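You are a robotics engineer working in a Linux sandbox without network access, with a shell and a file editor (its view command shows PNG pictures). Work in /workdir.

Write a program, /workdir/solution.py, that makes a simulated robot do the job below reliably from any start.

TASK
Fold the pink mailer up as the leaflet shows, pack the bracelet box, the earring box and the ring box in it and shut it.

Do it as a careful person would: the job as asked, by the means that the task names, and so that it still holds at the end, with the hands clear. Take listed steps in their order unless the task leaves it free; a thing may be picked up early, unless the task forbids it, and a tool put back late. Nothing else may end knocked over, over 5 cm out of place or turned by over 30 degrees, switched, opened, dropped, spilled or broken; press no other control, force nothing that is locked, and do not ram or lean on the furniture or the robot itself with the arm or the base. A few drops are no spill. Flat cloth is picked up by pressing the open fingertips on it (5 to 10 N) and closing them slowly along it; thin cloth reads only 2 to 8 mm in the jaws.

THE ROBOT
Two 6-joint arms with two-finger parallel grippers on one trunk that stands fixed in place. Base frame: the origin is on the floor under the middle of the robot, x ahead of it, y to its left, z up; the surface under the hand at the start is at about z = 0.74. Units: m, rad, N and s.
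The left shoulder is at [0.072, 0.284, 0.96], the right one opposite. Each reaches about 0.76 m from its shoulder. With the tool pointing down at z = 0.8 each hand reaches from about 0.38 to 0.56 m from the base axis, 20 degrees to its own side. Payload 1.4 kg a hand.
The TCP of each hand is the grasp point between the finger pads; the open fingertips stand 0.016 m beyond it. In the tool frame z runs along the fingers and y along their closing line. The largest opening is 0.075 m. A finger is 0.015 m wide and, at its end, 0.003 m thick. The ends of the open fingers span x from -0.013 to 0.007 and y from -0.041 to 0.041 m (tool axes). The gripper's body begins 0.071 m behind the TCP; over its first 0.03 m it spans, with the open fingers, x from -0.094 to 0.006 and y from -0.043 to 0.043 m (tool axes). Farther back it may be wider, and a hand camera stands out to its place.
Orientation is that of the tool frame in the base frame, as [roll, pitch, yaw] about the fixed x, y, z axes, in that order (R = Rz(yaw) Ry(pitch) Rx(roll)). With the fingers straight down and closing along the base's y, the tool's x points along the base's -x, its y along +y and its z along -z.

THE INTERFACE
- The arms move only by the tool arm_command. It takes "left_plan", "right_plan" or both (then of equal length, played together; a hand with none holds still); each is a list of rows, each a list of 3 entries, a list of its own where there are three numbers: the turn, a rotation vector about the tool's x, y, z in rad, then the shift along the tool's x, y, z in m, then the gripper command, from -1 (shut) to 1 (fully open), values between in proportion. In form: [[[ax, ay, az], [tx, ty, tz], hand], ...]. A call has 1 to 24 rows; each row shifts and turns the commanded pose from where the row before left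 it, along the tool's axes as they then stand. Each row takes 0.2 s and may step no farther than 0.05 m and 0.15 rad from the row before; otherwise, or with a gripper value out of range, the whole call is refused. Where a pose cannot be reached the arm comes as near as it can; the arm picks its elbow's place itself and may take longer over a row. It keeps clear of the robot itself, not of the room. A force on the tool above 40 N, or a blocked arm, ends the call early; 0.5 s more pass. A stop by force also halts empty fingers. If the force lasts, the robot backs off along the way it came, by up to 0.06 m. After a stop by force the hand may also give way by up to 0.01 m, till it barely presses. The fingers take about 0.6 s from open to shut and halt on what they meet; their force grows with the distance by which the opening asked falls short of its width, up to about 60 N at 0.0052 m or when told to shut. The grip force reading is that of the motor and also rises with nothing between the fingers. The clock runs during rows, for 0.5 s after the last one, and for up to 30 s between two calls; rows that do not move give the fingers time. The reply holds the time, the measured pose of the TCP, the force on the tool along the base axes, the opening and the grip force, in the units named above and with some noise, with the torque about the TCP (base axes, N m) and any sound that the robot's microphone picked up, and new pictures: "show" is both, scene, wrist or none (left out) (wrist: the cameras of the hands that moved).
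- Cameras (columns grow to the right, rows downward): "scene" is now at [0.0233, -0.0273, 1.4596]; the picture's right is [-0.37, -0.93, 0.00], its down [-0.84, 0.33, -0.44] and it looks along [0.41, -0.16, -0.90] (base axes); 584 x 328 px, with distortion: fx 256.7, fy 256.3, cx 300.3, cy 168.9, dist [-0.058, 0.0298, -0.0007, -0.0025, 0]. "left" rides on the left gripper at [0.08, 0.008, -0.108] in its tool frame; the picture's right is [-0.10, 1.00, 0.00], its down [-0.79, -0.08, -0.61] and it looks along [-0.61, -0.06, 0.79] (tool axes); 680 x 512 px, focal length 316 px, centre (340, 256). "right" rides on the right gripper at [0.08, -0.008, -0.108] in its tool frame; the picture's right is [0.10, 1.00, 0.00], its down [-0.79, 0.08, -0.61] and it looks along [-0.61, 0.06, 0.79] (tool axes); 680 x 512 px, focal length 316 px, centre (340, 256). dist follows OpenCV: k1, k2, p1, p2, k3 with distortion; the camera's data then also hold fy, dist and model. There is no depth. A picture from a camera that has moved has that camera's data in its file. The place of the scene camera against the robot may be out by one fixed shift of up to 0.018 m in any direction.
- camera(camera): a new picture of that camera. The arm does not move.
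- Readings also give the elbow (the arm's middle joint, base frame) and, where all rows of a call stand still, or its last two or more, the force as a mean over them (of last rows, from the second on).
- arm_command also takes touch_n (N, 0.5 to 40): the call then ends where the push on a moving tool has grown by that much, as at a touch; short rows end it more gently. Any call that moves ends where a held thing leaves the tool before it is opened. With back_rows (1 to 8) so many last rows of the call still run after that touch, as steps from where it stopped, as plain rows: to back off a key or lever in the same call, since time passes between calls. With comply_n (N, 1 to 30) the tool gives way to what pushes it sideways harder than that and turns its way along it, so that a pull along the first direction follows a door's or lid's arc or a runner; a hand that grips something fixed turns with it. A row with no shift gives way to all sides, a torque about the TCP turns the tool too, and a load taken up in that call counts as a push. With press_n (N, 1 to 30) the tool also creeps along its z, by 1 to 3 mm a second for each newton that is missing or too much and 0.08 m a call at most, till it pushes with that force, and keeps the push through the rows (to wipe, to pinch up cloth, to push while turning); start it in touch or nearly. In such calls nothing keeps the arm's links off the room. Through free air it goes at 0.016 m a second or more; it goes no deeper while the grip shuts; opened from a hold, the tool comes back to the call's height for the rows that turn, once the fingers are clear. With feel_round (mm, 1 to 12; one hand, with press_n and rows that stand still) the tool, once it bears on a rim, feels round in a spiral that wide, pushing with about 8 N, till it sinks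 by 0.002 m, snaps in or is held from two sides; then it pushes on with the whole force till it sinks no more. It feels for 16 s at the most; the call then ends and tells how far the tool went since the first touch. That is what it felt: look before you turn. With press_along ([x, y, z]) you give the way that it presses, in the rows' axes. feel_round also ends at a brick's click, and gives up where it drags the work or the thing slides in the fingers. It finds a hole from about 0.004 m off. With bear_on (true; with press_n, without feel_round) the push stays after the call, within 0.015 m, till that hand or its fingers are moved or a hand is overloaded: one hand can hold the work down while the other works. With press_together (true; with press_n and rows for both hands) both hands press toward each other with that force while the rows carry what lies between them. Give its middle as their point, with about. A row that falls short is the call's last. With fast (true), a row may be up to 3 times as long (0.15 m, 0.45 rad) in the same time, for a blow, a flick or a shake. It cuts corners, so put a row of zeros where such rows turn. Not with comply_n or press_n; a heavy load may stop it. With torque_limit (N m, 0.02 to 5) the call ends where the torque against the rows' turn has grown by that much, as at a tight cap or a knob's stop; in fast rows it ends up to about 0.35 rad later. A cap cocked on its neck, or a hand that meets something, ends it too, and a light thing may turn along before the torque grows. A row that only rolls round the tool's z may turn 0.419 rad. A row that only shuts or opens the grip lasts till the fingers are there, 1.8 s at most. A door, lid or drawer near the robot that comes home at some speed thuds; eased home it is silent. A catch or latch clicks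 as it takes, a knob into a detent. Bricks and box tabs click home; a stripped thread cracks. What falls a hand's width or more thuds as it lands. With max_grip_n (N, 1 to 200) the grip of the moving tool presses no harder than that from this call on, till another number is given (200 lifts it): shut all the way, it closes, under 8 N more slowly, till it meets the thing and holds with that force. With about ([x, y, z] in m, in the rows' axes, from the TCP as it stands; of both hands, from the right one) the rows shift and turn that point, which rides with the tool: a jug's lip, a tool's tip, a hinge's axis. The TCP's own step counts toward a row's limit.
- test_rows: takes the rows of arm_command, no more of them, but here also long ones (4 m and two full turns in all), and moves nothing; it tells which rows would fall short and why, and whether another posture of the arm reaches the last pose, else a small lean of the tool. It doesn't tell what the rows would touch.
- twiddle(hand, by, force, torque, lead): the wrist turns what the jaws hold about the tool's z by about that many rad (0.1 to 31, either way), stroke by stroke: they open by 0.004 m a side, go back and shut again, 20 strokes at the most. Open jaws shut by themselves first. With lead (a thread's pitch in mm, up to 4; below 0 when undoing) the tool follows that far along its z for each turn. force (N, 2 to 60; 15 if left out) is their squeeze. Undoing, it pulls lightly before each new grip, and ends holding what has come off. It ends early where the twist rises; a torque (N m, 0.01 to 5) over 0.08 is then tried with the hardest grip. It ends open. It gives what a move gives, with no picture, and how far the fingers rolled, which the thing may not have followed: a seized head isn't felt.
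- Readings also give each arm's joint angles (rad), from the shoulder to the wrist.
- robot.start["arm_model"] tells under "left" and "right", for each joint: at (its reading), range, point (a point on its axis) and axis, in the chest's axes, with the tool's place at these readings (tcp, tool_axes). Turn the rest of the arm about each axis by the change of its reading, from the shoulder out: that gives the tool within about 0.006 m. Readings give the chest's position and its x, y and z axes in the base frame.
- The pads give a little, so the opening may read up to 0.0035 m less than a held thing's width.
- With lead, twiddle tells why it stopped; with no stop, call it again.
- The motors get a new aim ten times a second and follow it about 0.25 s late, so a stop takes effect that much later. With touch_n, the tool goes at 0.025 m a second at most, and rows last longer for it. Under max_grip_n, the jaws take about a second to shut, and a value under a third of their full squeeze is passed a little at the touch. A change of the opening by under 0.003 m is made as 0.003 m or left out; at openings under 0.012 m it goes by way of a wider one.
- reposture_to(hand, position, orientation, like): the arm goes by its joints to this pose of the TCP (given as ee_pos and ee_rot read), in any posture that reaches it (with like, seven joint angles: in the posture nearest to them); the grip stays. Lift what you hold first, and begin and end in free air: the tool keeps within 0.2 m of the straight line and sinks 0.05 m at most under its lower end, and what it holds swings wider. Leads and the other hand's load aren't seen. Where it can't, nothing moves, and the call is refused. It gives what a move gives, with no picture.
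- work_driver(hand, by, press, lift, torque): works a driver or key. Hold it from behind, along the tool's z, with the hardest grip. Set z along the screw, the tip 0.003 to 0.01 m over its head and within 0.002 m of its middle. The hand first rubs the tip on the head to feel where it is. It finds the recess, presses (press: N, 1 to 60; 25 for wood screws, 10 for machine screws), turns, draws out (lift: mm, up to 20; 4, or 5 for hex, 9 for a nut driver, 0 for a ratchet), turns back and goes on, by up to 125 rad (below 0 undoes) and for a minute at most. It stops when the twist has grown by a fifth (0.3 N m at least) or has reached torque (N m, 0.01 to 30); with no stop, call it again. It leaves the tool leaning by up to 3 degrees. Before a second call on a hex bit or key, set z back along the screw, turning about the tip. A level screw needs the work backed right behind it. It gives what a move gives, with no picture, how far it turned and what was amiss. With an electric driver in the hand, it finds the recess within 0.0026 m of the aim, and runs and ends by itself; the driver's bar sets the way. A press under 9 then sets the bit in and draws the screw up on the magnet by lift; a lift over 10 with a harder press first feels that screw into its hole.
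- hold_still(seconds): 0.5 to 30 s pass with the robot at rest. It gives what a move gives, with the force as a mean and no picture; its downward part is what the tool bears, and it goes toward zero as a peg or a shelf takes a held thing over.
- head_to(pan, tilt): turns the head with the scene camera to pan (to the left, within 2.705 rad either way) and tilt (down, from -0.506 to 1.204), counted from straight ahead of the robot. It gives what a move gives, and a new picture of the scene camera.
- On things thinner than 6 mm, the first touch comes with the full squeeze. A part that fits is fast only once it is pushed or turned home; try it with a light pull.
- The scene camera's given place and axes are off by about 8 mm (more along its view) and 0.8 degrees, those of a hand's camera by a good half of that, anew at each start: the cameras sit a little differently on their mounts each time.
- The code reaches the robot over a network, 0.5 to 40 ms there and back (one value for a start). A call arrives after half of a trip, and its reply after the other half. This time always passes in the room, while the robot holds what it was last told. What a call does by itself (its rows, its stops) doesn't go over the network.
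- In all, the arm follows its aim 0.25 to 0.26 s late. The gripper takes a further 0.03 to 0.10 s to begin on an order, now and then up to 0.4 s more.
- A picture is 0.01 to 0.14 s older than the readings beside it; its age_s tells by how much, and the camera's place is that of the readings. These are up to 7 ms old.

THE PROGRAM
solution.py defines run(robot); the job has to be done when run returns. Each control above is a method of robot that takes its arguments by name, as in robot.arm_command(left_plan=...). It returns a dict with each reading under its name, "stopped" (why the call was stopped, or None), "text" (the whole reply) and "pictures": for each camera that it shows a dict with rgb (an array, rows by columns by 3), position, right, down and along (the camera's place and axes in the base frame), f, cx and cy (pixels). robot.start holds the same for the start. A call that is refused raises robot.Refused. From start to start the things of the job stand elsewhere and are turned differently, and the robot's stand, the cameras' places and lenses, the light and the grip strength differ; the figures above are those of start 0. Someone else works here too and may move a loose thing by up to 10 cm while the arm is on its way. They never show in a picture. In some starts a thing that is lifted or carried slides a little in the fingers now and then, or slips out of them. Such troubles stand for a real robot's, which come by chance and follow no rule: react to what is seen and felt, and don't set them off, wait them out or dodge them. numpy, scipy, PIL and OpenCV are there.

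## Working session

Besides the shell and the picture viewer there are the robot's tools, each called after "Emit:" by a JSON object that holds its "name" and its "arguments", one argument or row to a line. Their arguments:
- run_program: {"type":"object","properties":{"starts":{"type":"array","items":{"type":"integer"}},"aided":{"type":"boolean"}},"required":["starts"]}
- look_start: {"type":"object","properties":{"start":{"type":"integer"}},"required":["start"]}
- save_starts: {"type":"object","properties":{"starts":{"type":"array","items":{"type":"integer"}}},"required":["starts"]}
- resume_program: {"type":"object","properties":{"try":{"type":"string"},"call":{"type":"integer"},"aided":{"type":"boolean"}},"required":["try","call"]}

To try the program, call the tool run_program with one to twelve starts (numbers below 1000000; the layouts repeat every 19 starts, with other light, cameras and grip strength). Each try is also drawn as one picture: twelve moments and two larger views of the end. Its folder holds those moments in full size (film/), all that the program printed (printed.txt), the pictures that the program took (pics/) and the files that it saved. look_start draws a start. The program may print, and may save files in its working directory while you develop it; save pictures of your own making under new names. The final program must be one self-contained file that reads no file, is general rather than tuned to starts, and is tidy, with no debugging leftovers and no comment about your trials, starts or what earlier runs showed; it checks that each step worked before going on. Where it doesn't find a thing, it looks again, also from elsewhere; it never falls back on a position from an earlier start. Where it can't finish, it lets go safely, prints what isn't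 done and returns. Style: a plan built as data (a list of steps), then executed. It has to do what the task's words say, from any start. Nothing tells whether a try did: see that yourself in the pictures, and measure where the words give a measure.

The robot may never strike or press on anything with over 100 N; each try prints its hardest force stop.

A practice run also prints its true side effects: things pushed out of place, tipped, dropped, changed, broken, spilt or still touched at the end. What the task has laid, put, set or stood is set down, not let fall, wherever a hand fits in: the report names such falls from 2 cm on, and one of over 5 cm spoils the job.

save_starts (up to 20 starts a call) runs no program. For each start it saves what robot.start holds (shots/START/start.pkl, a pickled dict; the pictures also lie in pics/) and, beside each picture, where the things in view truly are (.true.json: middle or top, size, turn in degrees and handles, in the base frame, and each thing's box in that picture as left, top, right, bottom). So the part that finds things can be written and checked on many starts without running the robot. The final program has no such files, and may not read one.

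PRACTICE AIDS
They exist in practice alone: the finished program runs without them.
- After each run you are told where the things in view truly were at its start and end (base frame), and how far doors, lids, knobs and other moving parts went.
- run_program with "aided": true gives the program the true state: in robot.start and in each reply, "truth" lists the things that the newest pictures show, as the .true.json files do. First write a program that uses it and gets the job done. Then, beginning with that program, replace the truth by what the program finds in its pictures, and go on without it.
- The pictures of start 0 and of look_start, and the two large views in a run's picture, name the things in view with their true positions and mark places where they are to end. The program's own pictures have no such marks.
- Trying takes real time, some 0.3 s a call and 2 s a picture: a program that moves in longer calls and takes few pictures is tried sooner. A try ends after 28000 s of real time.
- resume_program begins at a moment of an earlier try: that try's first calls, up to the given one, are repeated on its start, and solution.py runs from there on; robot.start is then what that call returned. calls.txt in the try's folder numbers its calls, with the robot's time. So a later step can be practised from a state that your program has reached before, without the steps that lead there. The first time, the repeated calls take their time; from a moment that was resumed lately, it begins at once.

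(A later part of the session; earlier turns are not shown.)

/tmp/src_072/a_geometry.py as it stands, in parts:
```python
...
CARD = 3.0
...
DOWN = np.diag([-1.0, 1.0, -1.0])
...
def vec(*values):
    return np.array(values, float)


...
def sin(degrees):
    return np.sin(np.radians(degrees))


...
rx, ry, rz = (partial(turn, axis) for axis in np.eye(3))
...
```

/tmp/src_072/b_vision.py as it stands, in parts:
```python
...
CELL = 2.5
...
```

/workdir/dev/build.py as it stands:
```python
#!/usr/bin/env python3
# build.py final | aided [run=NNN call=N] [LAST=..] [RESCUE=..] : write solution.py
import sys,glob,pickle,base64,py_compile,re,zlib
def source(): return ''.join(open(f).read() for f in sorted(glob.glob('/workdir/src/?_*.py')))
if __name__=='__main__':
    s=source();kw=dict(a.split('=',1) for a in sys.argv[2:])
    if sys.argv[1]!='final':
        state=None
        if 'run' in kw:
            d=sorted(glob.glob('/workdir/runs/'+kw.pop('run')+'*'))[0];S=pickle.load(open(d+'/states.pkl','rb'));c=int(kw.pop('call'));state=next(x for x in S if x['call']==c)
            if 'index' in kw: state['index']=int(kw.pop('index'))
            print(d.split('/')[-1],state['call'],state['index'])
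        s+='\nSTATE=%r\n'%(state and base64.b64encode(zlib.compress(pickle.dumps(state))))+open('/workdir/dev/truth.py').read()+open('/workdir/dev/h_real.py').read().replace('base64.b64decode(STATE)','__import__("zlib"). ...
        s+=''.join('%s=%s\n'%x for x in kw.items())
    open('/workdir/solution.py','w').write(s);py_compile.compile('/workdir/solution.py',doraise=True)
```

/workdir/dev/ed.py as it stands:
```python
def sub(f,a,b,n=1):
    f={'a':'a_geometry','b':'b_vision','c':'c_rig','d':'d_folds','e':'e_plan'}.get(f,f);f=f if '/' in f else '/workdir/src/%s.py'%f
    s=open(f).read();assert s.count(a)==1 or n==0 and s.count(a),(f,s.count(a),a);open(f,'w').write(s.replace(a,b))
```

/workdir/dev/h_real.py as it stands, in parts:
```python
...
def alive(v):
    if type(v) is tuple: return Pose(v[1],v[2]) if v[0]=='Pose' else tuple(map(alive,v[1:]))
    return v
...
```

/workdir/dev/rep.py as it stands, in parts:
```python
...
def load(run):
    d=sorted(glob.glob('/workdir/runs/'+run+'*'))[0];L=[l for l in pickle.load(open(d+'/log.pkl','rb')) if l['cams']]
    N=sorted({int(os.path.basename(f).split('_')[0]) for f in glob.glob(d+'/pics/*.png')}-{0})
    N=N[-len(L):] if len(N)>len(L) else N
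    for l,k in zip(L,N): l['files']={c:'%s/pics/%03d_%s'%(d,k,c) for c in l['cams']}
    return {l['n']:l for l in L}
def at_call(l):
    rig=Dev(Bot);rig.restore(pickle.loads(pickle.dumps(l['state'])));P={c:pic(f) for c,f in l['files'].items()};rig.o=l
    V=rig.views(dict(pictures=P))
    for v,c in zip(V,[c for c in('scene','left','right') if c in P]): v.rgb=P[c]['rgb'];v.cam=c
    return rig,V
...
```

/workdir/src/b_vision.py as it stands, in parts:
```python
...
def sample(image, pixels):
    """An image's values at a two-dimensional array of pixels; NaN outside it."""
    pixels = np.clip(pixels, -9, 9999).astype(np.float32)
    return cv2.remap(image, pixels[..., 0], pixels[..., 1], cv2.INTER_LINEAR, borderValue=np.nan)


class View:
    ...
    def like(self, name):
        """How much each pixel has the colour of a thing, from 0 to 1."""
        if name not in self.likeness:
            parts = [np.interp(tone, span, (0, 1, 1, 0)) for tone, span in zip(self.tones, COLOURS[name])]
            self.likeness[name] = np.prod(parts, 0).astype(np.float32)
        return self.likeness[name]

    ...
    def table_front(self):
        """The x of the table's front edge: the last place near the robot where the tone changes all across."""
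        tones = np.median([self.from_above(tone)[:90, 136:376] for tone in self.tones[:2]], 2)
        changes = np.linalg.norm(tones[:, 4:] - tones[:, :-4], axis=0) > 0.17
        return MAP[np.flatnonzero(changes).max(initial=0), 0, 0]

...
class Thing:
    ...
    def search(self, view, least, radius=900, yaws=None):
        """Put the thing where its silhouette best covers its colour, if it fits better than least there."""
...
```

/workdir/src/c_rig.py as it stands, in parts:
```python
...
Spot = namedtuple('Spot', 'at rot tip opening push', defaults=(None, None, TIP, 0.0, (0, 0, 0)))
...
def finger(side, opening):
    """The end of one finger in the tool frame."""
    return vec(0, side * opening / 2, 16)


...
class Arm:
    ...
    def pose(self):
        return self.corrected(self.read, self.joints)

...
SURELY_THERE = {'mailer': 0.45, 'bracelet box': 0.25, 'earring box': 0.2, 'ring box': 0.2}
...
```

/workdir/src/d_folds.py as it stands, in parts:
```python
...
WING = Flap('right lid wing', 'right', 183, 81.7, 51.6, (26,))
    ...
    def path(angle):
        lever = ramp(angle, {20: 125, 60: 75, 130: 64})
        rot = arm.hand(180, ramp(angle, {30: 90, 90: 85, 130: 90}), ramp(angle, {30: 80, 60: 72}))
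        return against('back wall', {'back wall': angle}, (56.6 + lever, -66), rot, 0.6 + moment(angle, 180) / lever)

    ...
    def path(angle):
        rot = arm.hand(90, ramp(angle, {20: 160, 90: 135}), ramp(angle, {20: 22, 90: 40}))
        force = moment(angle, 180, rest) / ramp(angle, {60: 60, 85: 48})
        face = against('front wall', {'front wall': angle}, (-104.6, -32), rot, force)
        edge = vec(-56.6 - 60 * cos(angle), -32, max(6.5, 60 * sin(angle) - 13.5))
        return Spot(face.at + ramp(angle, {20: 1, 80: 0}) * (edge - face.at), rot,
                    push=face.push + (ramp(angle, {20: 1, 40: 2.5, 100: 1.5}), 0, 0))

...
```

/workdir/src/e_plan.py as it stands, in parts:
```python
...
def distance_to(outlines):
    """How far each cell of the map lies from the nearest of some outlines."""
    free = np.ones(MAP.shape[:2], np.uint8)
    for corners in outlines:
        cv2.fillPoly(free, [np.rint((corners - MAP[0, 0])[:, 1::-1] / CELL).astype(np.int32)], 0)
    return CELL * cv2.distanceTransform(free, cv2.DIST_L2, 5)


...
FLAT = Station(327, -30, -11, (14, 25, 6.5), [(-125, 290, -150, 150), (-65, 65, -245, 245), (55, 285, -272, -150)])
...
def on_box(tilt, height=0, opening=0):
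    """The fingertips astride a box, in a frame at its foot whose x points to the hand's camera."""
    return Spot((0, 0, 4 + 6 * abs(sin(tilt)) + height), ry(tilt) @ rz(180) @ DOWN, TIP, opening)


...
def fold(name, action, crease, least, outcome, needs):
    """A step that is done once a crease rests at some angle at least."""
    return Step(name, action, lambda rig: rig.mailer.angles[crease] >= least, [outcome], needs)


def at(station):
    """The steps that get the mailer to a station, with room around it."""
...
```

```bash
cd /workdir; cat src/d_folds.py
```

```text
# ---------------------------------------------------------------- touching the card

BLANK = Thing('mailer', mailer_panels(), CARD / 2, CARD)


def panel(name, angles):
    """A panel's pose in the mailer's frame."""
    return BLANK.unfold(angles)[name]


def moment(angle, length, rest=0):
    """What it takes, in N mm, to bend a crease of some length from its rest to an angle."""
    peak = max(angle, rest / 0.58 + 10.5)
    return 0.11 * length * (10.5 + 0.075 * (peak - 10.5)) * np.clip((angle - rest) / (peak - rest), 0, 1)


def against(name, angles, point, rot, force=0.0, opening=0.0, side=0):
    """The shut fingers, or one finger, pushing on the outer face of a panel at a point of the flat blank."""
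    frame = panel(name, angles)
    normal = np.abs(rot.T @ frame.rot[:, 2])
    gap = 6 * normal[0] + (1.5 if side else 3) * normal[1]
    return Spot(frame @ (*point, -gap), rot, finger(side, opening + 3), opening, force * frame.rot[:, 2])


def shifted(spot, x=0, y=0, z=0):
    """A spot somewhat away from another, with no push."""
    return spot._replace(at=vec(x, y, z) + spot.at, push=np.zeros(3))


def overbend(rig, arm, path, first, last, back, by):
    """Card springs back: push a panel well past its place, let the crease set, and ease off."""
    rig.go(arm, *map(path, series(first, last, by)), step=10)
    rig.dwell()
    rig.go(arm, *[shifted(path(angle)) for angle in series(last, back, 15)], step=20)


@contextmanager
def pinned(rig, arm, point, rot, force):
    """Hold the mailer down with the shut fingers while the other hand works."""
    at, back = vec(*point, CARD + 6 * abs(rot[2, 0]) + 3 * abs(rot[2, 1])), -rot[:, 2]
    rig.go(arm, Spot(at + 80 * back, rot), Spot(at + 10 * back + 6 * UP), Spot(at + 4 * UP),
           Spot(at + UP, push=-5 * UP), WAIT)
    rig.bear(arm, force, 9)
    yield
    rig.go(arm, Spot(at + 18 * UP), Spot(at + 15 * UP + 35 * back), Spot(at + 65 * UP + 35 * back))
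    rig.resync(arm)


def press(rig, arm, spot, force):
    """Lower a spot till the hand bears on the card with a force; gives the place then aimed at."""
    def load(depth, step):
        rig.go(arm, shifted(spot, z=-depth), WAIT, WAIT, step=step)
        return arm.force[2]

    free, depth = load(-6, 20), force / 3 - 1
    for _ in range(5):
        missing = force + free - load(depth, 4)
        if -4 < missing < 2.5:
            break
        depth += np.clip(missing / 3, -3, 3)
    return spot.at - depth * UP


# Where a flap's crease is taken, how wide the flap is there, and the hand's possible tilts toward the robot.
Flap = namedtuple('Flap', 'name side x y width tilts')
LIPS = {side: Flap(f'{side} inner wall', side, 0, 161, 57.8, (0, -14, 15)) for side in SIDES}
WING = Flap('right lid wing', 'right', 183, 81.7, 51.6, (26,))


def best_pinch(rig, flap):
    """How far a hand can roll at best while it pinches a flap, with that arm and the spot to begin at."""
    s, opening, pinches = SIDES[flap.side], flap.width + 11, []
    for arm, tilt in product(rig.arms, flap.tilts):
        spot = Spot(vec(flap.x, s * (flap.y - 5), CARD + 6 * abs(sin(tilt))), ry(-tilt) @ DOWN, finger(-s, opening), opening)
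        roll = next((roll for roll in range(0, 48, 4)
                     if arm.comfort(spot._replace(rot=rx(s * roll) @ spot.rot), rig.mailer.pose) < 9), 48) - 4
        pinches.append((roll - abs(tilt) / 3 - 7 * (arm.side != flap.side) - 8 * arm.shortfalls, roll, arm, spot))
    return max(pinches, key=lambda pinch: pinch[0])[1:]


def pinch_up(rig, flap):
    """Tip a flat flap up, with one finger just inside its crease and one at its edge, so that a finger gets under it."""
    s, width, (top, arm, spot) = SIDES[flap.side], flap.width, best_pinch(rig, flap)
    back, tip, roll = -spot.rot[:, 2], spot.tip, 0
    top = max(20, min(top, 50 - rig.mailer.angles[flap.name]))
    tilted = spot._replace(rot=rx(-s * (1.2, 2.2, 0.7, 3)[rig.attempt]) @ spot.rot)
    rig.approach(arm, shifted(tilted, *40 * back))
    at = press(rig, arm, tilted, 18)
    rig.go(arm, Spot(at, tip=tip), max_grip_n=8)
    rig.go(arm, WAIT, WAIT, WAIT)
    if arm.width > width - 1:
        at, tip = at + (0, 3 * s, 0), finger(-s, width + 5)
        for roll, sink, twist, grip in ((4, 0, 0.45, 8), (14, 0.7, 4, 8), (top, top / 20, 4, 14)):
            rig.go(arm, Spot(at - sink * UP, rx(s * roll) @ spot.rot, tip), twist=twist, max_grip_n=grip)
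            if arm.width < width - 6:
                break
    rig.go(arm, Spot(at, None, tip, WIDE), WAIT, WAIT, Spot(at + 12 * UP, None, tip, WIDE),
           Spot(at + 35 * back, rx(s * roll / 3) @ spot.rot, tip, WIDE), Spot(at + 60 * back, spot.rot, tip, WIDE),
           max_grip_n=200)


# ---------------------------------------------------------------- sliding the mailer

def glide(start, goal):
    """The poses on the way from one place on the table to another."""
    change = start.change_to(goal)
    count = int(np.linalg.norm(change[:3]) / 15 + abs(change[5]) / 4) + 1
    return [start.nudged(change * (index + 1) / count) for index in range(count)]


def tow(rig, arm, grip, goal):
    start = rig.mailer.pose
    rig.go(arm, *[Spot(pose @ grip.at, pose.rot @ grip.rot) for pose in glide(start, goal)], frame=Pose())
    rig.mailer.pose = goal


def flap_grip(rig, arm, goal):
    """How much at ease an arm is at best in towing the mailer by its lifted inner wall, and that grip."""
    side, grips = arm.side, []
    angles = {f'{side} outer wall': 2, f'{side} wall top': 6, f'{side} inner wall': 32}
    for x, swing in product((0, 38), (0, -15, 10, 20, 30)):
        grip = Spot(panel(f'{side} inner wall', angles) @ (x, arm.sign * 200, CARD / 2),
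                    arm.hand(180, 90, 50) @ ry(-swing))
        ease = min(arm.comfort(spot, pose) for spot in (grip, shifted(grip, 0, arm.sign * 25, -10))
                   for pose in (rig.mailer.pose, goal))
        grips.append((min(ease, 12) - abs(swing) / 10 - x / 20, grip))
    return max(grips, key=lambda grip: grip[0])


def slide_by_flap(rig, arm, goal):
    """Take the lifted inner wall between the fingers and draw the mailer along."""
    s, holder, (_, grip) = arm.sign, rig.other(arm), flap_grip(rig, arm, goal)
    edge = 161 + 57.8 * cos(rig.mailer.angles[f'{arm.side} inner wall'])

    def scoop(out, up=0):
        return Spot((grip.at[0], s * (edge + out), 6 + up), grip.rot, finger(s, 30), 30)

    with pinned(rig, holder, (0, -s * 45), holder.hand(90, 95, 27), 8):
        rig.go(arm, scoop(12, 50), scoop(12))
        rig.go(arm, scoop(-7), grip._replace(opening=30), step=8)
        rig.go(arm, grip, WAIT, max_grip_n=40)
    rig.stand_by(holder)
    tow(rig, arm, grip, goal)
    rig.go(arm, grip._replace(opening=30), scoop(-5), scoop(14), scoop(14, 60), step=12, max_grip_n=200)


def slide_by_wall(rig, arm, goal):
    """Take a finished side wall between the fingers and draw the mailer along."""
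    grip = Spot(vec(-12, arm.sign * 90, 38), arm.hand(180, 180, 28))
    astride = grip._replace(opening=40)
    above = shifted(astride, *-70 * grip.rot[:, 2])
    rig.go(arm, above, astride, grip, WAIT, max_grip_n=25)
    tow(rig, arm, grip, goal)
    rig.go(arm, astride, above, max_grip_n=200)


# ---------------------------------------------------------------- the front and back walls

def lift_by_wing(rig, crease, held, top, rest):
    """Take the lid by its lifted wing and bend a crease to an angle, while the panel beyond it is held down."""
    arm, wing = rig.right, 'right lid wing'

    def grip(angle, opening=0):
        angles = {'back wall': angle / 8, 'lid': angle / 30, crease: angle, wing: 36}
        frame = panel(held, angles).inverse() @ panel(wing, angles)
        return Spot(frame @ (184, -113, CARD / 2), frame.rot @ arm.hand(180, 90, 90), opening=opening)

    first = max(0, rig.mailer.angles[crease] - 8)
    rig.go(arm, shifted(grip(first, 35), 0, -40, 60), shifted(grip(first, 35), 0, -30))
    rig.go(arm, grip(first, 35), WAIT, step=8)
    rig.go(arm, grip(first), WAIT, WAIT, max_grip_n=40)
    rig.go(arm, *map(grip, series(first, top, 5)), WAIT, *map(grip, series(top, rest, 6)), step=20)
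    rig.go(arm, grip(rest, 30), WAIT, shifted(grip(rest, 30), 0, -45, 15), max_grip_n=200)


def crease_front_wall(rig):
    """With the front wall held flat, lift the rest of the blank: afterwards the wall stands up a little."""
    with pinned(rig, rig.left, (-76, 40), rig.left.hand(90, 90, 35), 13):
        lift_by_wing(rig, 'front wall', 'front wall', 56 + 4 * rig.attempt, 10)


def base_held(rig):
    return pinned(rig, rig.left, (-12, 15), rig.left.hand(90, 132, 34), 13)


def crease_back_wall(rig):
    with base_held(rig):
        lift_by_wing(rig, 'back wall', 'base', 66 + 3 * rig.attempt, 26)


def raise_back_wall(rig):
    arm, first = rig.right, max(17, rig.mailer.angles['back wall'] - 12)

    def path(angle):
        lever = ramp(angle, {20: 125, 60: 75, 130: 64})
        rot = arm.hand(180, ramp(angle, {30: 90, 90: 85, 130: 90}), ramp(angle, {30: 80, 60: 72}))
        return against('back wall', {'back wall': angle}, (56.6 + lever, -66), rot, 0.6 + moment(angle, 180) / lever)

    with base_held(rig):
        rig.go(arm, shifted(path(first), y=-100)._replace(rot=arm.hand(180, 90, 64)), shifted(path(first)))
        overbend(rig, arm, path, first, 132, 70, 7)
        rig.go(arm, shifted(path(70), 10, -100))


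def raise_front_wall(rig):
    arm, holder, rest = rig.right, rig.left, rig.mailer.angles['front wall']

    def path(angle):
        rot = arm.hand(90, ramp(angle, {20: 160, 90: 135}), ramp(angle, {20: 22, 90: 40}))
        force = moment(angle, 180, rest) / ramp(angle, {60: 60, 85: 48})
        face = against('front wall', {'front wall': angle}, (-104.6, -32), rot, force)
        edge = vec(-56.6 - 60 * cos(angle), -32, max(6.5, 60 * sin(angle) - 13.5))
        return Spot(face.at + ramp(angle, {20: 1, 80: 0}) * (edge - face.at), rot,
                    push=face.push + (ramp(angle, {20: 1, 40: 2.5, 100: 1.5}), 0, 0))

    with pinned(rig, holder, (12, 22), holder.hand(120, 100, 32), 16):
        rig.go(arm, shifted(path(rest), -12, z=90), shifted(path(rest), -12))
        overbend(rig, arm, path, rest - 8, 148, 68, 8)
        rig.go(arm, shifted(path(68), -15, -30, 60))


# ---------------------------------------------------------------- the ears

def fold_back_ear(rig, side):
    arm, ear = rig.arm(side), f'{side} back ear'
    s, holder, wall, rest = arm.sign, rig.other(arm), rig.mailer.angles['back wall'], rig.mailer.angles[ear]

    def path(angle):
        angles = {'back wall': wall + ramp(angle, {0: 3, 40: 14, 90: 8}) * (90 - wall) / 22, ear: angle}
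        rot = arm.hand(ramp(angle, {0: 255, 60: 240}), ramp(angle, {0: 105, 100: 120, 160: 130}), 40)
        point = 56.6 + ramp(angle, {0: 24, 60: 18, 160: 12}), s * 131
        return against(ear, angles, point, rot, moment(angle, 55, rest) / 41)

    with pinned(rig, holder, (0, -s * 45), holder.hand(100, 95, 27), 12):
        start = path(rest - 25)
        rig.go(arm, shifted(start, 0, s * 50, 50), shifted(start, 0, s * 25, 2), shifted(start, z=2))
        overbend(rig, arm, path, rest - 25, 142 + 5 * rig.attempt, 75, 12)
        rig.go(arm, shifted(path(75), 0, s * 50, 70))
        rig.stand_by(arm)


def fold_front_ear(rig, side):
    """Grip the ear from above and turn it with the wrist."""
    arm, ear = rig.arm(side), f'{side} front ear'
    s, holder = arm.sign, rig.other(arm)
    rot = np.c_[(0, -s, 0), (0, 0, -s), (1, 0, 0)]
    wall, first = rig.mailer.angles['front wall'] + 1, max(18, rig.mailer.angles[ear])

    def grip(angle, wall, opening=0, lift=0):
        frame = panel(ear, {'front wall': wall, ear: angle})
        return Spot(frame @ (-86.6 - lift, s * 115.8, CARD / 2), frame.rot @ rot, opening=opening)

    with pinned(rig, holder, (0, -s * 132), holder.hand(100, 95, 20), 10):
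        rig.go(arm, grip(first, wall, 44, 70), grip(first, wall, 44))
        rig.go(arm, grip(first, wall), WAIT, WAIT, max_grip_n=30)
        rig.go(arm, grip(max(60, first), 85), grip(100, 85), grip(145 + 5 * rig.attempt, 85), step=10)
        rig.dwell()
        rig.go(arm, grip(110, 86), grip(88, 86), step=10)
        rig.go(arm, grip(88, 86, 24), WAIT, WAIT, grip(88, 86, 24, 60), max_grip_n=200)


# ---------------------------------------------------------------- the side walls

def rolling_path(rig, arm):
    """One finger on the inner wall as its direction goes round; the other comes to back the outer wall."""
    s, names = arm.sign, [f'{arm.side} {name}' for name in ('outer wall', 'wall top', 'inner wall')]
    first = sum(rig.mailer.angles[name] for name in names)

    def from_rest(name, table):
        rest = rig.mailer.angles[name]
        return {first: rest, **{x: max(value, rest) for x, value in table.items() if x > first + 15}}

    outer = from_rest(names[0], {60: 30, 105: 60, 150: 88, 170: 90, 236: 90})
    top = from_rest(names[1], {60: 7, 105: 12, 150: 20, 170: 24, 236: 24})

    def path(angle):
        angles = ramp(angle, outer), ramp(angle, top)
        lean = ramp(angle, {30: 54, 100: 45, 150: 25, 200: 18, 240: 3})
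        spot = partial(against, names[2], dict(zip(names, (*angles, angle - sum(angles)))),
                       (ramp(angle, {100: -6, 200: 20}), s * 205),
                       rx(-s * lean) @ ry(-ramp(angle, {30: 0, 150: 25, 215: 48})) @ DOWN,
                       ramp(angle, {15: 0, 60: 1.5, 170: 2}), side=-s)
        span = (ramp(angle, {170: 112.3, 200: 99.3}) - abs(spot().at[1])) / cos(lean) - 3
        return spot(opening=min(ramp(angle, {70: 0, 140: WIDE}), max(0, span) if angle > 150 else WIDE))

    return path, first


@contextmanager
def back_wall_upright(rig, arm):
    """Press on a back ear, which both holds the mailer and pulls the back wall up square."""
    ear, rest = f'{arm.side} back ear', rig.mailer.angles['back wall']

    def on_ear(wall, lift=0, force=0, pull=0):
        x, _, z = panel(ear, {'back wall': wall, ear: 86}) @ (112, arm.sign * 114.8, CARD / 2)
        return Spot((x, arm.sign * (74 - 0.4 * force), z + 4 + lift), arm.hand(264, 90, 40), push=(-pull, 0, -force))

    rig.go(arm, on_ear(rest, 70), on_ear(rest, 8))
    rig.go(arm, on_ear(rest), on_ear(rest, 0, 10), on_ear(max(80, rest), 0, 10, 1), on_ear(88, 0, 10, 1), WAIT, step=4)
    rig.bear(arm, 10, 3)
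    yield
    rig.go(arm, on_ear(86, 0, 2), on_ear(82, 5), on_ear(82, 20), on_ear(82, 80))
    rig.resync(arm)


def astride_wall(arm, height, opening=0, force=0):
    """The fingers on both faces of a side wall and the palm over its top."""
    return Spot((-38, arm.sign * 89.5, height), ry(-48) @ DOWN, PALM, opening, -force * UP)


def roll_over(rig, arm, path):
    rig.go(arm, *map(path, series(174, 236, 6)), step=5)
    rig.go(arm, astride_wall(arm, 71, None), astride_wall(arm, 71), WAIT, WAIT, WAIT, max_grip_n=55)
    if arm.width < 6.5:
        raise Trouble(f'the {arm.side} wall is not between the fingers')


def latch(rig, arm):
    """Bear on the doubled wall with the palm: squeezing brings the tabs to their slots, easing lets them click in."""
    astride, force = partial(astride_wall, arm), 18
    rig.go(arm, astride(71, 13), WAIT, astride(66, 13), WAIT)
    for squeeze, opening in [(30, 13), *product((55, 40, 55, 30, 55), (9, 0, 13, 13))]:
        rig.go(arm, astride(64, opening, force), WAIT, WAIT, max_grip_n=squeeze)
        if rig.clicked:
            break
        force += np.clip(29 - arm.force[2], -5, 5)
    rig.go(arm, astride(69, None))
    rig.go(arm, astride(69, WIDE), WAIT, WAIT, shifted(astride(170, WIDE), y=14 * arm.sign), max_grip_n=200)


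def roll_side(rig, side):
    """Raise a side's outer wall, roll the inner wall over the ears and latch it."""
    arm = rig.arm(side)
    s, holder, (path, first) = arm.sign, rig.other(arm), rolling_path(rig, arm)
    if rig.upright(side):
        rig.go(arm, astride_wall(arm, 170, 40), astride_wall(arm, 71, 40))
        return latch(rig, arm)
    back_is_square = holder.side in rig.latched
    with pinned(rig, holder, (-5, -s * 35), holder.hand(100, 95, 27), 10):
        if first < 45:
            rig.go(arm, Spot((-6, s * 234, 65), path(first).rot), Spot((-6, s * 224, 5)),
                   Spot((-6, s * (161 + 45 * cos(first)), 5), push=(0, -s, 0)), step=15)
        else:
            rig.go(arm, shifted(path(first), 0, s * 40, 50), shifted(path(first), 0, s * 15, 5), step=15)
        rig.go(arm, *map(path, series(first + 5, 170, 8)), step=10)
        if back_is_square:
            roll_over(rig, arm, path)
            latch(rig, arm)
    if not back_is_square:
        with back_wall_upright(rig, holder):
            roll_over(rig, arm, path)
        latch(rig, arm)


# ---------------------------------------------------------------- the lid

UPRIGHT = -6.0  # the lid's angle while its flaps are worked on


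def lid_panel(lid, name='lid', angle=0.0):
    return panel(name, {name: angle, 'back wall': 90, 'lid': lid})


def in_plane(arm, slant, camera=1):
    """Tool axes in a flat panel's plane, slanting from the lid's length to the arm's side; camera 1 is outward."""
    z, x = -vec(cos(slant), arm.sign * sin(slant), 0), camera * vec(-sin(slant), arm.sign * cos(slant), 0)
    return np.c_[x, np.cross(z, x), z]


def inner_finger(rot):
    """The finger on the inner side of a panel in whose plane the hand lies."""
    return int(np.sign(rot[2, 1]))


def wing_grip(arm, point, lid, angle, opening=0, out=0):
    frame, rot = lid_panel(lid, f'{arm.side} lid wing', angle), in_plane(arm, 72)
    return Spot(frame @ (vec(point[0], arm.sign * point[1], CARD / 2) - out * rot[:, 2]), frame.rot @ rot, TIP, opening)


def flap_push(name, point, lid, angle, rot, opening, side, force):
    """A fingertip pushing on the outer face of a flap of the lid."""
    frame = lid_panel(lid, name, angle)
    gap = 1 + 3 * sin(max(0, angle)) + 3.5 * (angle < 30)
    return Spot(frame @ (*point, -gap), rot, finger(side, opening), opening, force * frame.rot[:, 2])


def wing_push(arm, rot, rest, angle, opening=0, share=0.5, lid=UPRIGHT):
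    lever = ramp(angle, {0: 37, 120: 34})
    return flap_push(f'{arm.side} lid wing', (185.5, arm.sign * (81.7 + lever)), lid, angle,
                     lid_panel(UPRIGHT).rot @ rot, opening, inner_finger(rot), share * moment(angle, 100, rest) / lever)


def tuck_push(arm, rest, angle, opening=0, share=0.5):
    lever, rot = ramp(angle, {0: 41, 120: 38}), in_plane(arm, ramp(angle, {0: 45, 100: 32}))
    return flap_push('tuck flap', (227.4 + lever, arm.sign * ramp(angle, {0: 5, 100: -2})), UPRIGHT, angle,
                     ry(-ramp(angle, {0: 12, 100: 0})) @ lid_panel(UPRIGHT).rot @ rot, opening, inner_finger(rot),
                     share * moment(angle, 154, rest) / lever)


def tuck_pinch(arm, lid, pitch, depth):
    """One fingertip on the lid and one on the folded tuck flap, the hand pitched like a lid at some angle."""
    outer, inner = depth * tan(lid - pitch) + 1.7, depth * tan(pitch + 64 - lid) + 1.7
    rot, crease = lid_panel(pitch).rot, lid_panel(lid) @ (227.4, -2 * arm.sign, CARD / 2)
    return Spot(crease + rot @ (3.2 - depth, 0, (inner - outer) / 2), rot @ in_plane(arm, 32), TIP, outer + inner,
                rot @ (-2, 0, 0))


@contextmanager
def lid_held(rig, arm):
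    """Hold the lid upright by its side, across the flat wing."""
    lid, wing = rig.mailer.angles['lid'], rig.mailer.angles[f'{arm.side} lid wing']
    grip = partial(wing_grip, arm, (155.5, 63.7))
    rig.go(arm, grip(lid, wing, 50, 110), grip(lid, 0, 50), grip(lid, 0), WAIT, grip(UPRIGHT, 0), max_grip_n=200)
    yield grip(UPRIGHT, 0)
    rig.go(arm, grip(UPRIGHT, 0, 40), WAIT, grip(UPRIGHT - 4, 0, 40, 110))


@contextmanager
def backstop(rig, arm):
    """Keep the mailer from sliding or tipping backward, with the shut fingers behind its back wall."""
    s = arm.sign
    rig.go(arm, Spot((40, s * 170, 90), arm.hand(180, 90, 60)), Spot((85, s * 130, 35)), Spot((80, s * 55, 35)),
           Spot((66.5, s * 55, 35)), step=20)
    yield
    rig.go(arm, Spot((80, s * 55, 35)), Spot((85, s * 150, 60)))


def crease_right_wing(rig):
    """Fold the wing back onto the lid with one finger, and squeeze the two so that it stays near square."""
    arm, holder, rest = rig.right, rig.left, rig.mailer.angles['right lid wing']
    lid, rot = lid_panel(UPRIGHT), in_plane(arm, 62, -1)
    push, first = partial(wing_push, arm, rot, rest), rest - 14 if rest > 30 else 0

    def clamp(opening, out=0, force=0):
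        return Spot(lid @ (185.5, -51.7 - out, -max(0, opening - 16) / 3), lid.rot @ rot,
                    finger(-inner_finger(rot), opening), opening, (0, force, 0))

    with lid_held(rig, holder) as grip:
        start = push(first, ramp(first, {20: 0, 80: 56}))
        rig.go(arm, shifted(start, 32 * cos(first), -90, 20), shifted(start, 32 * cos(first), -5))
        rig.go(arm, *[push(angle, ramp(angle, {20: 0, 80: 56}), 0.8) for angle in series(first - 22, 125, 12)], step=10)
        rig.go(arm, clamp(38, 3, 4), clamp(26, 0, 4), WAIT, step=4, max_grip_n=200)
        reached = Pose(grip.at - grip.rot @ TIP, grip.rot) @ holder.pose.inverse() @ (arm.pose @ clamp(26).tip)
        depth = 81.7 + reached[1]
        rig.go(arm, clamp(3.4 + depth * tan(25 - 6 * rig.attempt), 0, 3), WAIT)
        rig.dwell()
        rig.go(arm, clamp(34, 0, 2), clamp(44, 30), clamp(44, 85))


def crease_tuck_flap(rig):
    arm, rest = rig.right, max(0, rig.mailer.angles['tuck flap'])
    push = partial(tuck_push, arm, rest)
    with lid_held(rig, rig.left):
        rig.go(arm, Spot((40, -190, 190), arm.hand(180, 90, 40)), shifted(push(rest), 35, -130, 30),
               shifted(push(rest), 35, -20))
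        rig.go(arm, *[push(angle, ramp(angle, {20: 0, 80: 58}), 0.9) for angle in series(rest - 24, 108, 12)], WAIT,
               step=10)
        rig.go(arm, shifted(push(80, 58)), shifted(push(50, 58)), shifted(push(50, 58), 0, -20, 35),
               shifted(push(50, 58), 0, -150, 35))


def shut_lid(rig):
    """Crease the left wing; then lower the lid by its tuck flap, guiding wing and flap inside the walls."""
    left, right, angles = rig.left, rig.right, rig.mailer.angles
    grip, lid, rest = partial(wing_grip, left, (162.5, 105.7)), angles['lid'], angles['left lid wing']
    with backstop(rig, right):
        rig.go(left, grip(lid, rest, 50, 80), grip(lid, rest, 50), grip(lid, rest), WAIT, grip(UPRIGHT, rest),
               max_grip_n=40)
        if rest < 50:
            rig.go(left, *[grip(UPRIGHT, angle) for angle in series(rest, 110, 12)])
            rig.dwell()
        rig.go(left, grip(UPRIGHT, 90), grip(UPRIGHT, 63))

    rest = angles['tuck flap']
    push = partial(tuck_push, right, rest, opening=62)
    rig.go(right, Spot((60, -190, 170), right.hand(180, 90, 40)), shifted(push(rest - 10), 0, -140, 35),
           shifted(push(rest - 10), 0, -10, 25), push(rest - 10))
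    rig.go(right, *map(push, series(rest - 10, 105, 11)), tuck_pinch(right, UPRIGHT, UPRIGHT, 17), step=8)
    rig.go(left, grip(UPRIGHT, 63, 24), grip(UPRIGHT, 63, 24, 60), max_grip_n=200)

    def lower(lid):
        return tuck_pinch(right, lid, ramp(lid, {12: UPRIGHT, 36: 8, 72: 40}), ramp(lid, {UPRIGHT: 17, 36: 22}))

    def close(lid, pitch, force):
        rot = in_plane(right, 32)
        return Spot(lid_panel(lid) @ (203.4, 2, -3), lid_panel(pitch).rot @ rot, finger(-inner_finger(rot), 46), 46,
                    -force * UP)

    guide, lids = partial(wing_push, left, in_plane(left, 60), 62), series(UPRIGHT, 36, 6)
    rig.go(left, Spot((-10, 175, 140), left.hand(180, 120, 65)), shifted(guide(62), 5, 50), shifted(guide(62), 5, 15))
    rig.go(left, *map(guide, series(53, 98, 9)), step=10)
    rig.move({left: [guide(98, lid=lid) for lid in lids], right: [lower(lid) for lid in lids]}, step=10)
    rig.go(left, shifted(guide(98, lid=36), 0, 20), shifted(guide(98, lid=36), 0, 50, 20))
    with backstop(rig, left):
        rig.go(right, *map(lower, (45, 55, 63, 72)), step=6)
        rig.go(right, close(72, 20, 3), close(80, 10, 3), close(86, 6, 3), close(91, 6, 5), WAIT, step=6)
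        rig.go(right, close(92, 6, 12), WAIT, step=6)
        rig.dwell()
    rig.go(right, shifted(close(90, 6, 0), z=5), shifted(close(90, 6, 0), z=70), step=15)
```

```bash
cd /workdir; cat dev/h_real.py dev/rep.py dev/sv.sh; cat dev/ed.py
```

```text
# ---- aided harness
LAST=99;RESCUE=True
OUT=open('dev.txt','w');LOG=[];STATES=[]
def say(*a): print(*a,file=OUT,flush=True)
STD=('time_s','_ee_','_wrist_force','_torque','_width','_grip_force','_joint angles','_elbow','chest','head pan','joints allow','still pressing','stops so far','mean force')
def extra(o): return ' | '.join(l[:110] for l in o['text'].split('\n') if not any(s in l.split(':')[0] for s in STD))
def plain(v):
    if isinstance(v,Pose): return ('Pose',v.at,v.rot)
    if type(v) is tuple: return ('tuple',*map(plain,v))
    return v
def alive(v):
    if type(v) is tuple: return Pose(v[1],v[2]) if v[0]=='Pose' else tuple(map(alive,v[1:]))
    return v
def caller():
    f=sys._getframe(2)
    while f.f_code.co_name in('go','move','call','dwell','resync','bear','overbend','<listcomp>','load','stand_by','look_from'): f=f.f_back
    return f.f_code.co_name
def safe(f):
    def g(*a,**k):
        try: return f(*a,**k)
        except Exception: say(traceback.format_exc())
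    return g
class Dev(Rig):
    n=0;frame=Pose();truth={};o={};index=0;time=0;A={}
    def state(s,full=True):
        return dict(call=s.n,index=s.index,arms=[{k:plain(v) for k,v in a.__dict__.items()} for a in s.arms],things={t.name:(plain(t.pose),dict(t.angles)) for t in(s.mailer,*s.boxes.values())},
            rig={k:plain(set(v) if isinstance(v,set) else v) for k,v in ((k,getattr(s,k)) for k in('scene_mount','table_front','loose','packed','clicked','latched','frame')+('bare_table',)*full)})
    def restore(s,d):
        s.n=d['call'];s.index=d['index']
        for a,x in zip(s.arms,d['arms']): a.__dict__.update({k:alive(v) for k,v in x.items()})
        for t in(s.mailer,*s.boxes.values()): t.pose,t.angles=alive(d['things'][t.name][0]),d['things'][t.name][1]
        s.__dict__.update({k:alive(v) for k,v in d['rig'].items()})
    def call(s,name,**k):
        o=super().call(name,**k);s.n+=1;s.time=o.get('time_s',s.time)
        if o.get('pictures') and o.get('truth'): s.o=o;s.A={**s.A,**true_angles(o)}
        d={a:b for a,b in o.items() if a not in('pictures','arm_model')};d.update(n=s.n,name=name,by=caller(),cams=list(o.get('pictures') or()))
        if d['cams']: d['state']=s.state(False)
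        LOG.append(d);M=s.mailer.pose or BASE;arms=[a for a in s.arms if a.side+'_plan' in k or k.get('hand')==a.side]
        say('    %d %.0fs %s %s'%(s.n,s.time,d['by'],name[:4] if name!='arm_command' else ''),*['%s(%s) F(%s) w%.1f g%.0f'%(a.side[0],I(M.inverse()@(a.pose@TIP)),I(a.force),a.width,o[a.side+'_grip_force']) for a in arms],'+'.join(c[0] for c in d['cams']),extra(o),'::',(lambda T:xyy(T) if T else '')(true_mailer(o)),fmt({n:a for n,a in true_angles(o).items() if abs(a-s.mailer.angles[n])>4}))
        return o
    @safe
    def compare(s,tag,rescue=True):
        T=true_mailer(s.o);now=true_angles(s.o)
        if T is None: return say('  ',tag,'M',xyy(s.mailer.pose),fmt(s.mailer.angles))
        e=(s.frame@T).change_to(s.mailer.pose)[[0,1,5]];bad={n:a for n,a in now.items() if abs(a-s.mailer.angles[n])>10}
        say('  ',tag,'#%d'%s.n,'M',xyy(T),'err',e,' '.join('%s=%.0f%s'%(short(n),a,'%+.0f'%(s.mailer.angles[n]-a) if abs(s.mailer.angles[n]-a)>2.5 else '') for n,a in sorted(now.items()) if max(abs(a),abs(s.mailer.angles[n]))>2.5),'| '+fmt({n:a for n,a in s.mailer.angles.items() if n not in now and n in s.loose}),'OFF'*bool(bad or np.abs(e).max()>6))
        if rescue and RESCUE:
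            if np.abs(e).max()>6: s.mailer.pose=s.frame@T
            s.mailer.angles.update(bad)
    @safe
    def boxes_off(s,boxes):
        for b in boxes:
            T=true_box(s.o,b.name)
            if T is None or b.pose is None: say('     ',b.name,b.pose and xyy(b.pose),T and xyy(T));continue
            e=(s.frame@T).change_to(b.pose)[[0,1,5]];e[2]=(e[2]+45)%90-45
            if len(boxes)==1 or np.abs(e[:2]).max()>14: say('     ',b.name,xyy(T),'in mailer',xyy((true_mailer(s.o) or BASE).inverse()@T),'err',e)
    def survey(s,expected=()):
        t=time.process_time()
        try: views=super().survey(expected)
        except Trouble as x:
            say('   SURVEY FAILED',x)
            if not(RESCUE and true_mailer(s.o)): raise
            views=None
        s.compare('survey %.0fs'%(time.process_time()-t));s.boxes_off(s.loose_boxes());s.save();return views
    def approach(s,arm,spot): super().approach(arm,spot);s.compare('approach')
    @safe
    def save(s):
        STATES.append(s.state());pickle.dump(STATES,open('states.pkl','wb'));pickle.dump(LOG,open('log.pkl','wb'))
_look_at=look_at
def look_at(rig,arm,box,spot,frame):
    try: _look_at(rig,arm,box,spot,frame)
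    finally: rig.boxes_off([box])
_slippage=slippage
def slippage(box,views,grasp,held):
    r=_slippage(box,views,grasp,held)
    try:
        t=next(t for t in RIG.o['truth'] if t['name']==box.name);say('     slippage',r,'true',I(grasp.inverse()@(RIG.frame@(1e3*np.array(t['centre'])))),t.get('tilt',''))
    except Exception: say('     slippage',r)
    return r
def logged(step):
    def action(rig):
        say('%4.0fs #%d [%d] %s (try %d)'%(rig.time,rig.n,rig.index,step.name,rig.attempt))
        try: step.action(rig)
        except Trouble as t: say('   TROUBLE',t);raise
        if step.action is get_bearings:
            T=true_mailer(rig.o)
            if T: rig.frame=rig.mailer.pose@T.inverse();say('   frame',T.change_to(rig.mailer.pose)[[0,1,5]])
            say('   front',rig.table_front,'L',rig.left.errors,'R',rig.right.errors)
    return step._replace(action=action,needs=[logged(x) for x in step.needs])
def run(robot):
    global RIG
    RIG=rig=Dev(robot)
    if STATE: rig.restore(pickle.loads(base64.b64decode(STATE)))
    first=rig.index
    try:
        for rig.index,step in enumerate(make_plan()):
            if first<=rig.index<=LAST: carry_out(rig,logged(step))
        print('done')
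    except Trouble as t: say('STOPPED',t);print('STOPPED',t);rig.let_go()
    except Exception: say(traceback.format_exc());print('CRASH',traceback.format_exc()[-300:])
    rig.save();say('end %.0fs'%rig.time)
# offline replay of the pictures of an aided run
import sys,glob,pickle,json,os,build
_s=open('/workdir/dev/h_real.py').read().replace("open('dev.txt','w')","sys.stdout")
exec(compile(build.source()+open('/workdir/dev/truth.py').read()+_s,'sol','exec'))
class Bot:
    start=pickle.load(open('/workdir/shots/13/start.pkl','rb'))
def pic(f):
    d=json.load(open(f+'.json'));d['rgb']=cv2.imread(f+'.png')[...,::-1].copy();return d
def load(run):
    d=sorted(glob.glob('/workdir/runs/'+run+'*'))[0];L=[l for l in pickle.load(open(d+'/log.pkl','rb')) if l['cams']]
    N=sorted({int(os.path.basename(f).split('_')[0]) for f in glob.glob(d+'/pics/*.png')}-{0})
    N=N[-len(L):] if len(N)>len(L) else N
    for l,k in zip(L,N): l['files']={c:'%s/pics/%03d_%s'%(d,k,c) for c in l['cams']}
    return {l['n']:l for l in L}
def at_call(l):
    rig=Dev(Bot);rig.restore(pickle.loads(pickle.dumps(l['state'])));P={c:pic(f) for c,f in l['files'].items()};rig.o=l
    V=rig.views(dict(pictures=P))
    for v,c in zip(V,[c for c in('scene','left','right') if c in P]): v.rgb=P[c]['rgb'];v.cam=c
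    return rig,V
def overlay(things,V,size=(452,340)):
    ims=[]
    for v in V:
        im=v.rgb[...,::-1].copy();sc=im.shape[0]<400
        if sc: im=cv2.resize(im[70:250,180:420],None,fx=2,fy=2,interpolation=cv2.INTER_CUBIC)
        for M in things:
            if M.pose is None: continue
            e=M.edges(v,list(M.unfold(M.angles,M.pose).values()));px=(e.pixels-(179.5,69.5))*2 if sc else e.pixels
            if not len(px): continue
            for p,o,k in zip(px,e.open,M.contrast(v,e,2)[0].max(1)>.5): cv2.circle(im,tuple(np.clip(p,-99,999).astype(int)),1,((0,255,0) if o else (255,255,0)) if k else (255,0,0),-1)
        ims.append(cv2.resize(im if sc else im[::-1,::-1],size,interpolation=cv2.INTER_AREA))
    return np.hstack(ims)
#!/bin/bash
# sv.sh run : steps of a run, one line each
for f in /workdir/runs/$1*/dev.txt; do echo "== $f"; python3 - $f "${2:-0}" "${3:-9999}" <<'PY'
import sys,re
out=[];prev=set()
for l in open(sys.argv[1]):
    l=l.rstrip()
    if re.match(r' *\d+s #',l): out.append(re.sub(r'the |edge of |into place|\(try 0\)|out of |wall|mailer ','',l.strip()))
    elif l.startswith('   survey'):
        m=re.search(r'M (\S+) err \[(.*?)\](.*)',l)
        if not m: out[-1]+=l;continue
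        t=set(m[3].split())-{'|'};k=lambda s:re.match(r'(\w+=)?(-?\d+)?',s)
        new=[x for x in sorted(t) if not any(k(x)[1] and k(x)[1]==k(y)[1] and abs(int(k(x)[2])-int(k(y)[2]))<4 for y in prev)];prev=t
        out[-1]+=' > %s %s%s'%(m[1],' '.join(new),' err '+m[2] if max(abs(float(x)) for x in m[2].split())>2.5 else '')
    elif re.search('TROUBLE|STOPPED|FAILED|^end|Error|OFF',l): out[-1]+=' !'+l.strip()[:70]
print('\n'.join(o for o in out if int(sys.argv[2])<=int(re.search(r'#(\d+)',o)[1])<=int(sys.argv[3])))
PY
done
def sub(f,a,b,n=1):
    f={'a':'a_geometry','b':'b_vision','c':'c_rig','d':'d_folds','e':'e_plan'}.get(f,f);f=f if '/' in f else '/workdir/src/%s.py'%f
    s=open(f).read();assert s.count(a)==1 or n==0 and s.count(a),(f,s.count(a),a);open(f,'w').write(s.replace(a,b))
```

```bash
cd /workdir; awk 'length>120{print FILENAME": "FNR": "length}' src/*.py; cat > /tmp/tf2.py <<'E'
import sys;sys.path.insert(0,'/workdir/dev')
from rep import *
import json
for run in sorted(glob.glob('/workdir/runs/07[0-2]*/states.pkl')):
    run=run.split('/')[3]
    try:
        L=load(run);S=pickle.load(open('/workdir/runs/'+run+'/states.pkl','rb'))[0];ks=[k for k in L if k<=S['call'] and len(L[k]['cams'])==3];k=ks[-3];rig,V=at_call(L[k])
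    except Exception as e: print(run,'x');continue
    out=[]
    old={n:alive(S['things'][n][0]) for n in S['things']}
    for t in (rig.mailer,*rig.boxes.values()):
        t.pose=None
        ok=t.search(V[0],SURELY_THERE[t.name])
        out.append('%s'%(('%.0f'%np.linalg.norm(t.pose.at-old[t.name].at)) if ok and old[t.name] else 'none'))
    print(run,k,V[0].table_front(),S['rig']['table_front'],*out)
E
python3 /tmp/tf2.py
```

```text
src/b_vision.py: 242: 121
src/d_folds.py: 74: 125
src/d_folds.py: 82: 121
src/e_plan.py: 212: 122
src/e_plan.py: 233: 122
src/e_plan.py: 295: 122
src/e_plan.py: 305: 143
070_start1 18 195.0 170.0 4 0 3 1
070_start15 18 210.0 205.0 5 4 1 0
070_start16 18 197.5 162.5 4 4 6 0
070_start18 18 252.5 202.5 3 0 8 4
070_start4 18 262.5 260.0 3 10 5 8
070_start6 18 242.5 235.0 3 6 2 0
071_start1 18 195.0 170.0 4 0 3 2
071_start16 18 197.5 162.5 4 3 7 0
071_start18 18 252.5 202.5 4 2 8 5
071_start4 18 265.0 260.0 3 10 5 8
071_start6 18 242.5 235.0 2 3 2 0
071_start9 18 207.5 197.5 2 3 4 0
072_start19 18 192.5 192.5 4 0 6 4
072_start21 18 260.0 260.0 4 3 4 0
072_start22 19 277.5 275.0 3 none 4 none
072_start24 18 212.5 212.5 5 3 8 0
072_start26 18 192.5 192.5 3 0 2 5
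072_start27 18 200.0 200.0 5 3 5 1
072_start29 18 200.0 200.0 2 3 3 4
072_start30 18 262.5 262.5 4 0 1 2
072_start31 18 250.0 250.0 4 4 2 0
072_start33 18 205.0 205.0 2 6 10 0
072_start36 18 197.5 197.5 3 0 5 3
072_start37 18 255.0 255.0 6 2 8 3
```

```bash
cd /workdir/dev; cat > /tmp/e1.py <<'E'
import sys;sys.path.insert(0,'/workdir/dev')
from ed import sub
sub('b',"""        own, table, light = (sample(image, spots) for image in (view.like(self.name), view.like('table'), view.tones[0]))
""","""        own, table = sample(view.like(self.name), spots), sample(view.like('table'), spots)
        light = sample(view.tones[0], spots)
""")
sub('d',"""        spot = Spot(vec(flap.x, s * (flap.y - 5), CARD + 6 * abs(sin(tilt))), ry(-tilt) @ DOWN, finger(-s, opening), opening)
""","""        at = vec(flap.x, s * (flap.y - 5), CARD + 6 * abs(sin(tilt)))
        spot = Spot(at, ry(-tilt) @ DOWN, finger(-s, opening), opening)
""")
sub('d','''"""Tip a flat flap up, with one finger just inside its crease and one at its edge, so that a finger gets under it."""''',
'''"""Tip a flat flap up between a finger just inside its crease and one at its edge, to get under it later."""''')
sub('e',"""    spots = [Spot(place @ on_box(tilt, height).at, place.rot @ on_box(tilt).rot) for place, height in [(frame, 28), *way]]
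""","""    spots = [Spot(place @ on_box(tilt, height).at, place.rot @ on_box(tilt).rot)
             for place, height in [(frame, 28), *way]]
""")
sub('e',"""    room = np.minimum(distance_to(keep_clear + others) - 12, CELL * cv2.distanceTransform(rig.bare_table, cv2.DIST_L2, 5))
""","""    bare = CELL * cv2.distanceTransform(rig.bare_table, cv2.DIST_L2, 5)
    room = np.minimum(distance_to(keep_clear + others) - 12, bare)
""")
sub('e',"""    wing = fold('lift the edge of the right wing', partial(pinch_up, flap=WING), WING.name, 14, {WING.name: 16}, at(FLAT))
""","""    wing = fold('lift the edge of the right wing', partial(pinch_up, flap=WING), WING.name, 14, {WING.name: 16},
                at(FLAT))
""")
sub('e',"""             {'back wall': 78, 'lid': -16, 'left back ear': -6, 'right back ear': -6}, [back_crease, *at(FLAT._replace(leeway=(24, 42, 11)))]),
""","""             {'back wall': 78, 'lid': -16, 'left back ear': -6, 'right back ear': -6},
             [back_crease, *at(FLAT._replace(leeway=(24, 42, 11)))]),
""")
E
python3 /tmp/e1.py; awk 'length>120{print FILENAME": "FNR": "length}' ../src/*.py; ./build.py aided RESCUE=False; cp -r ../src /tmp/src_073
```

```text
(no output)
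```

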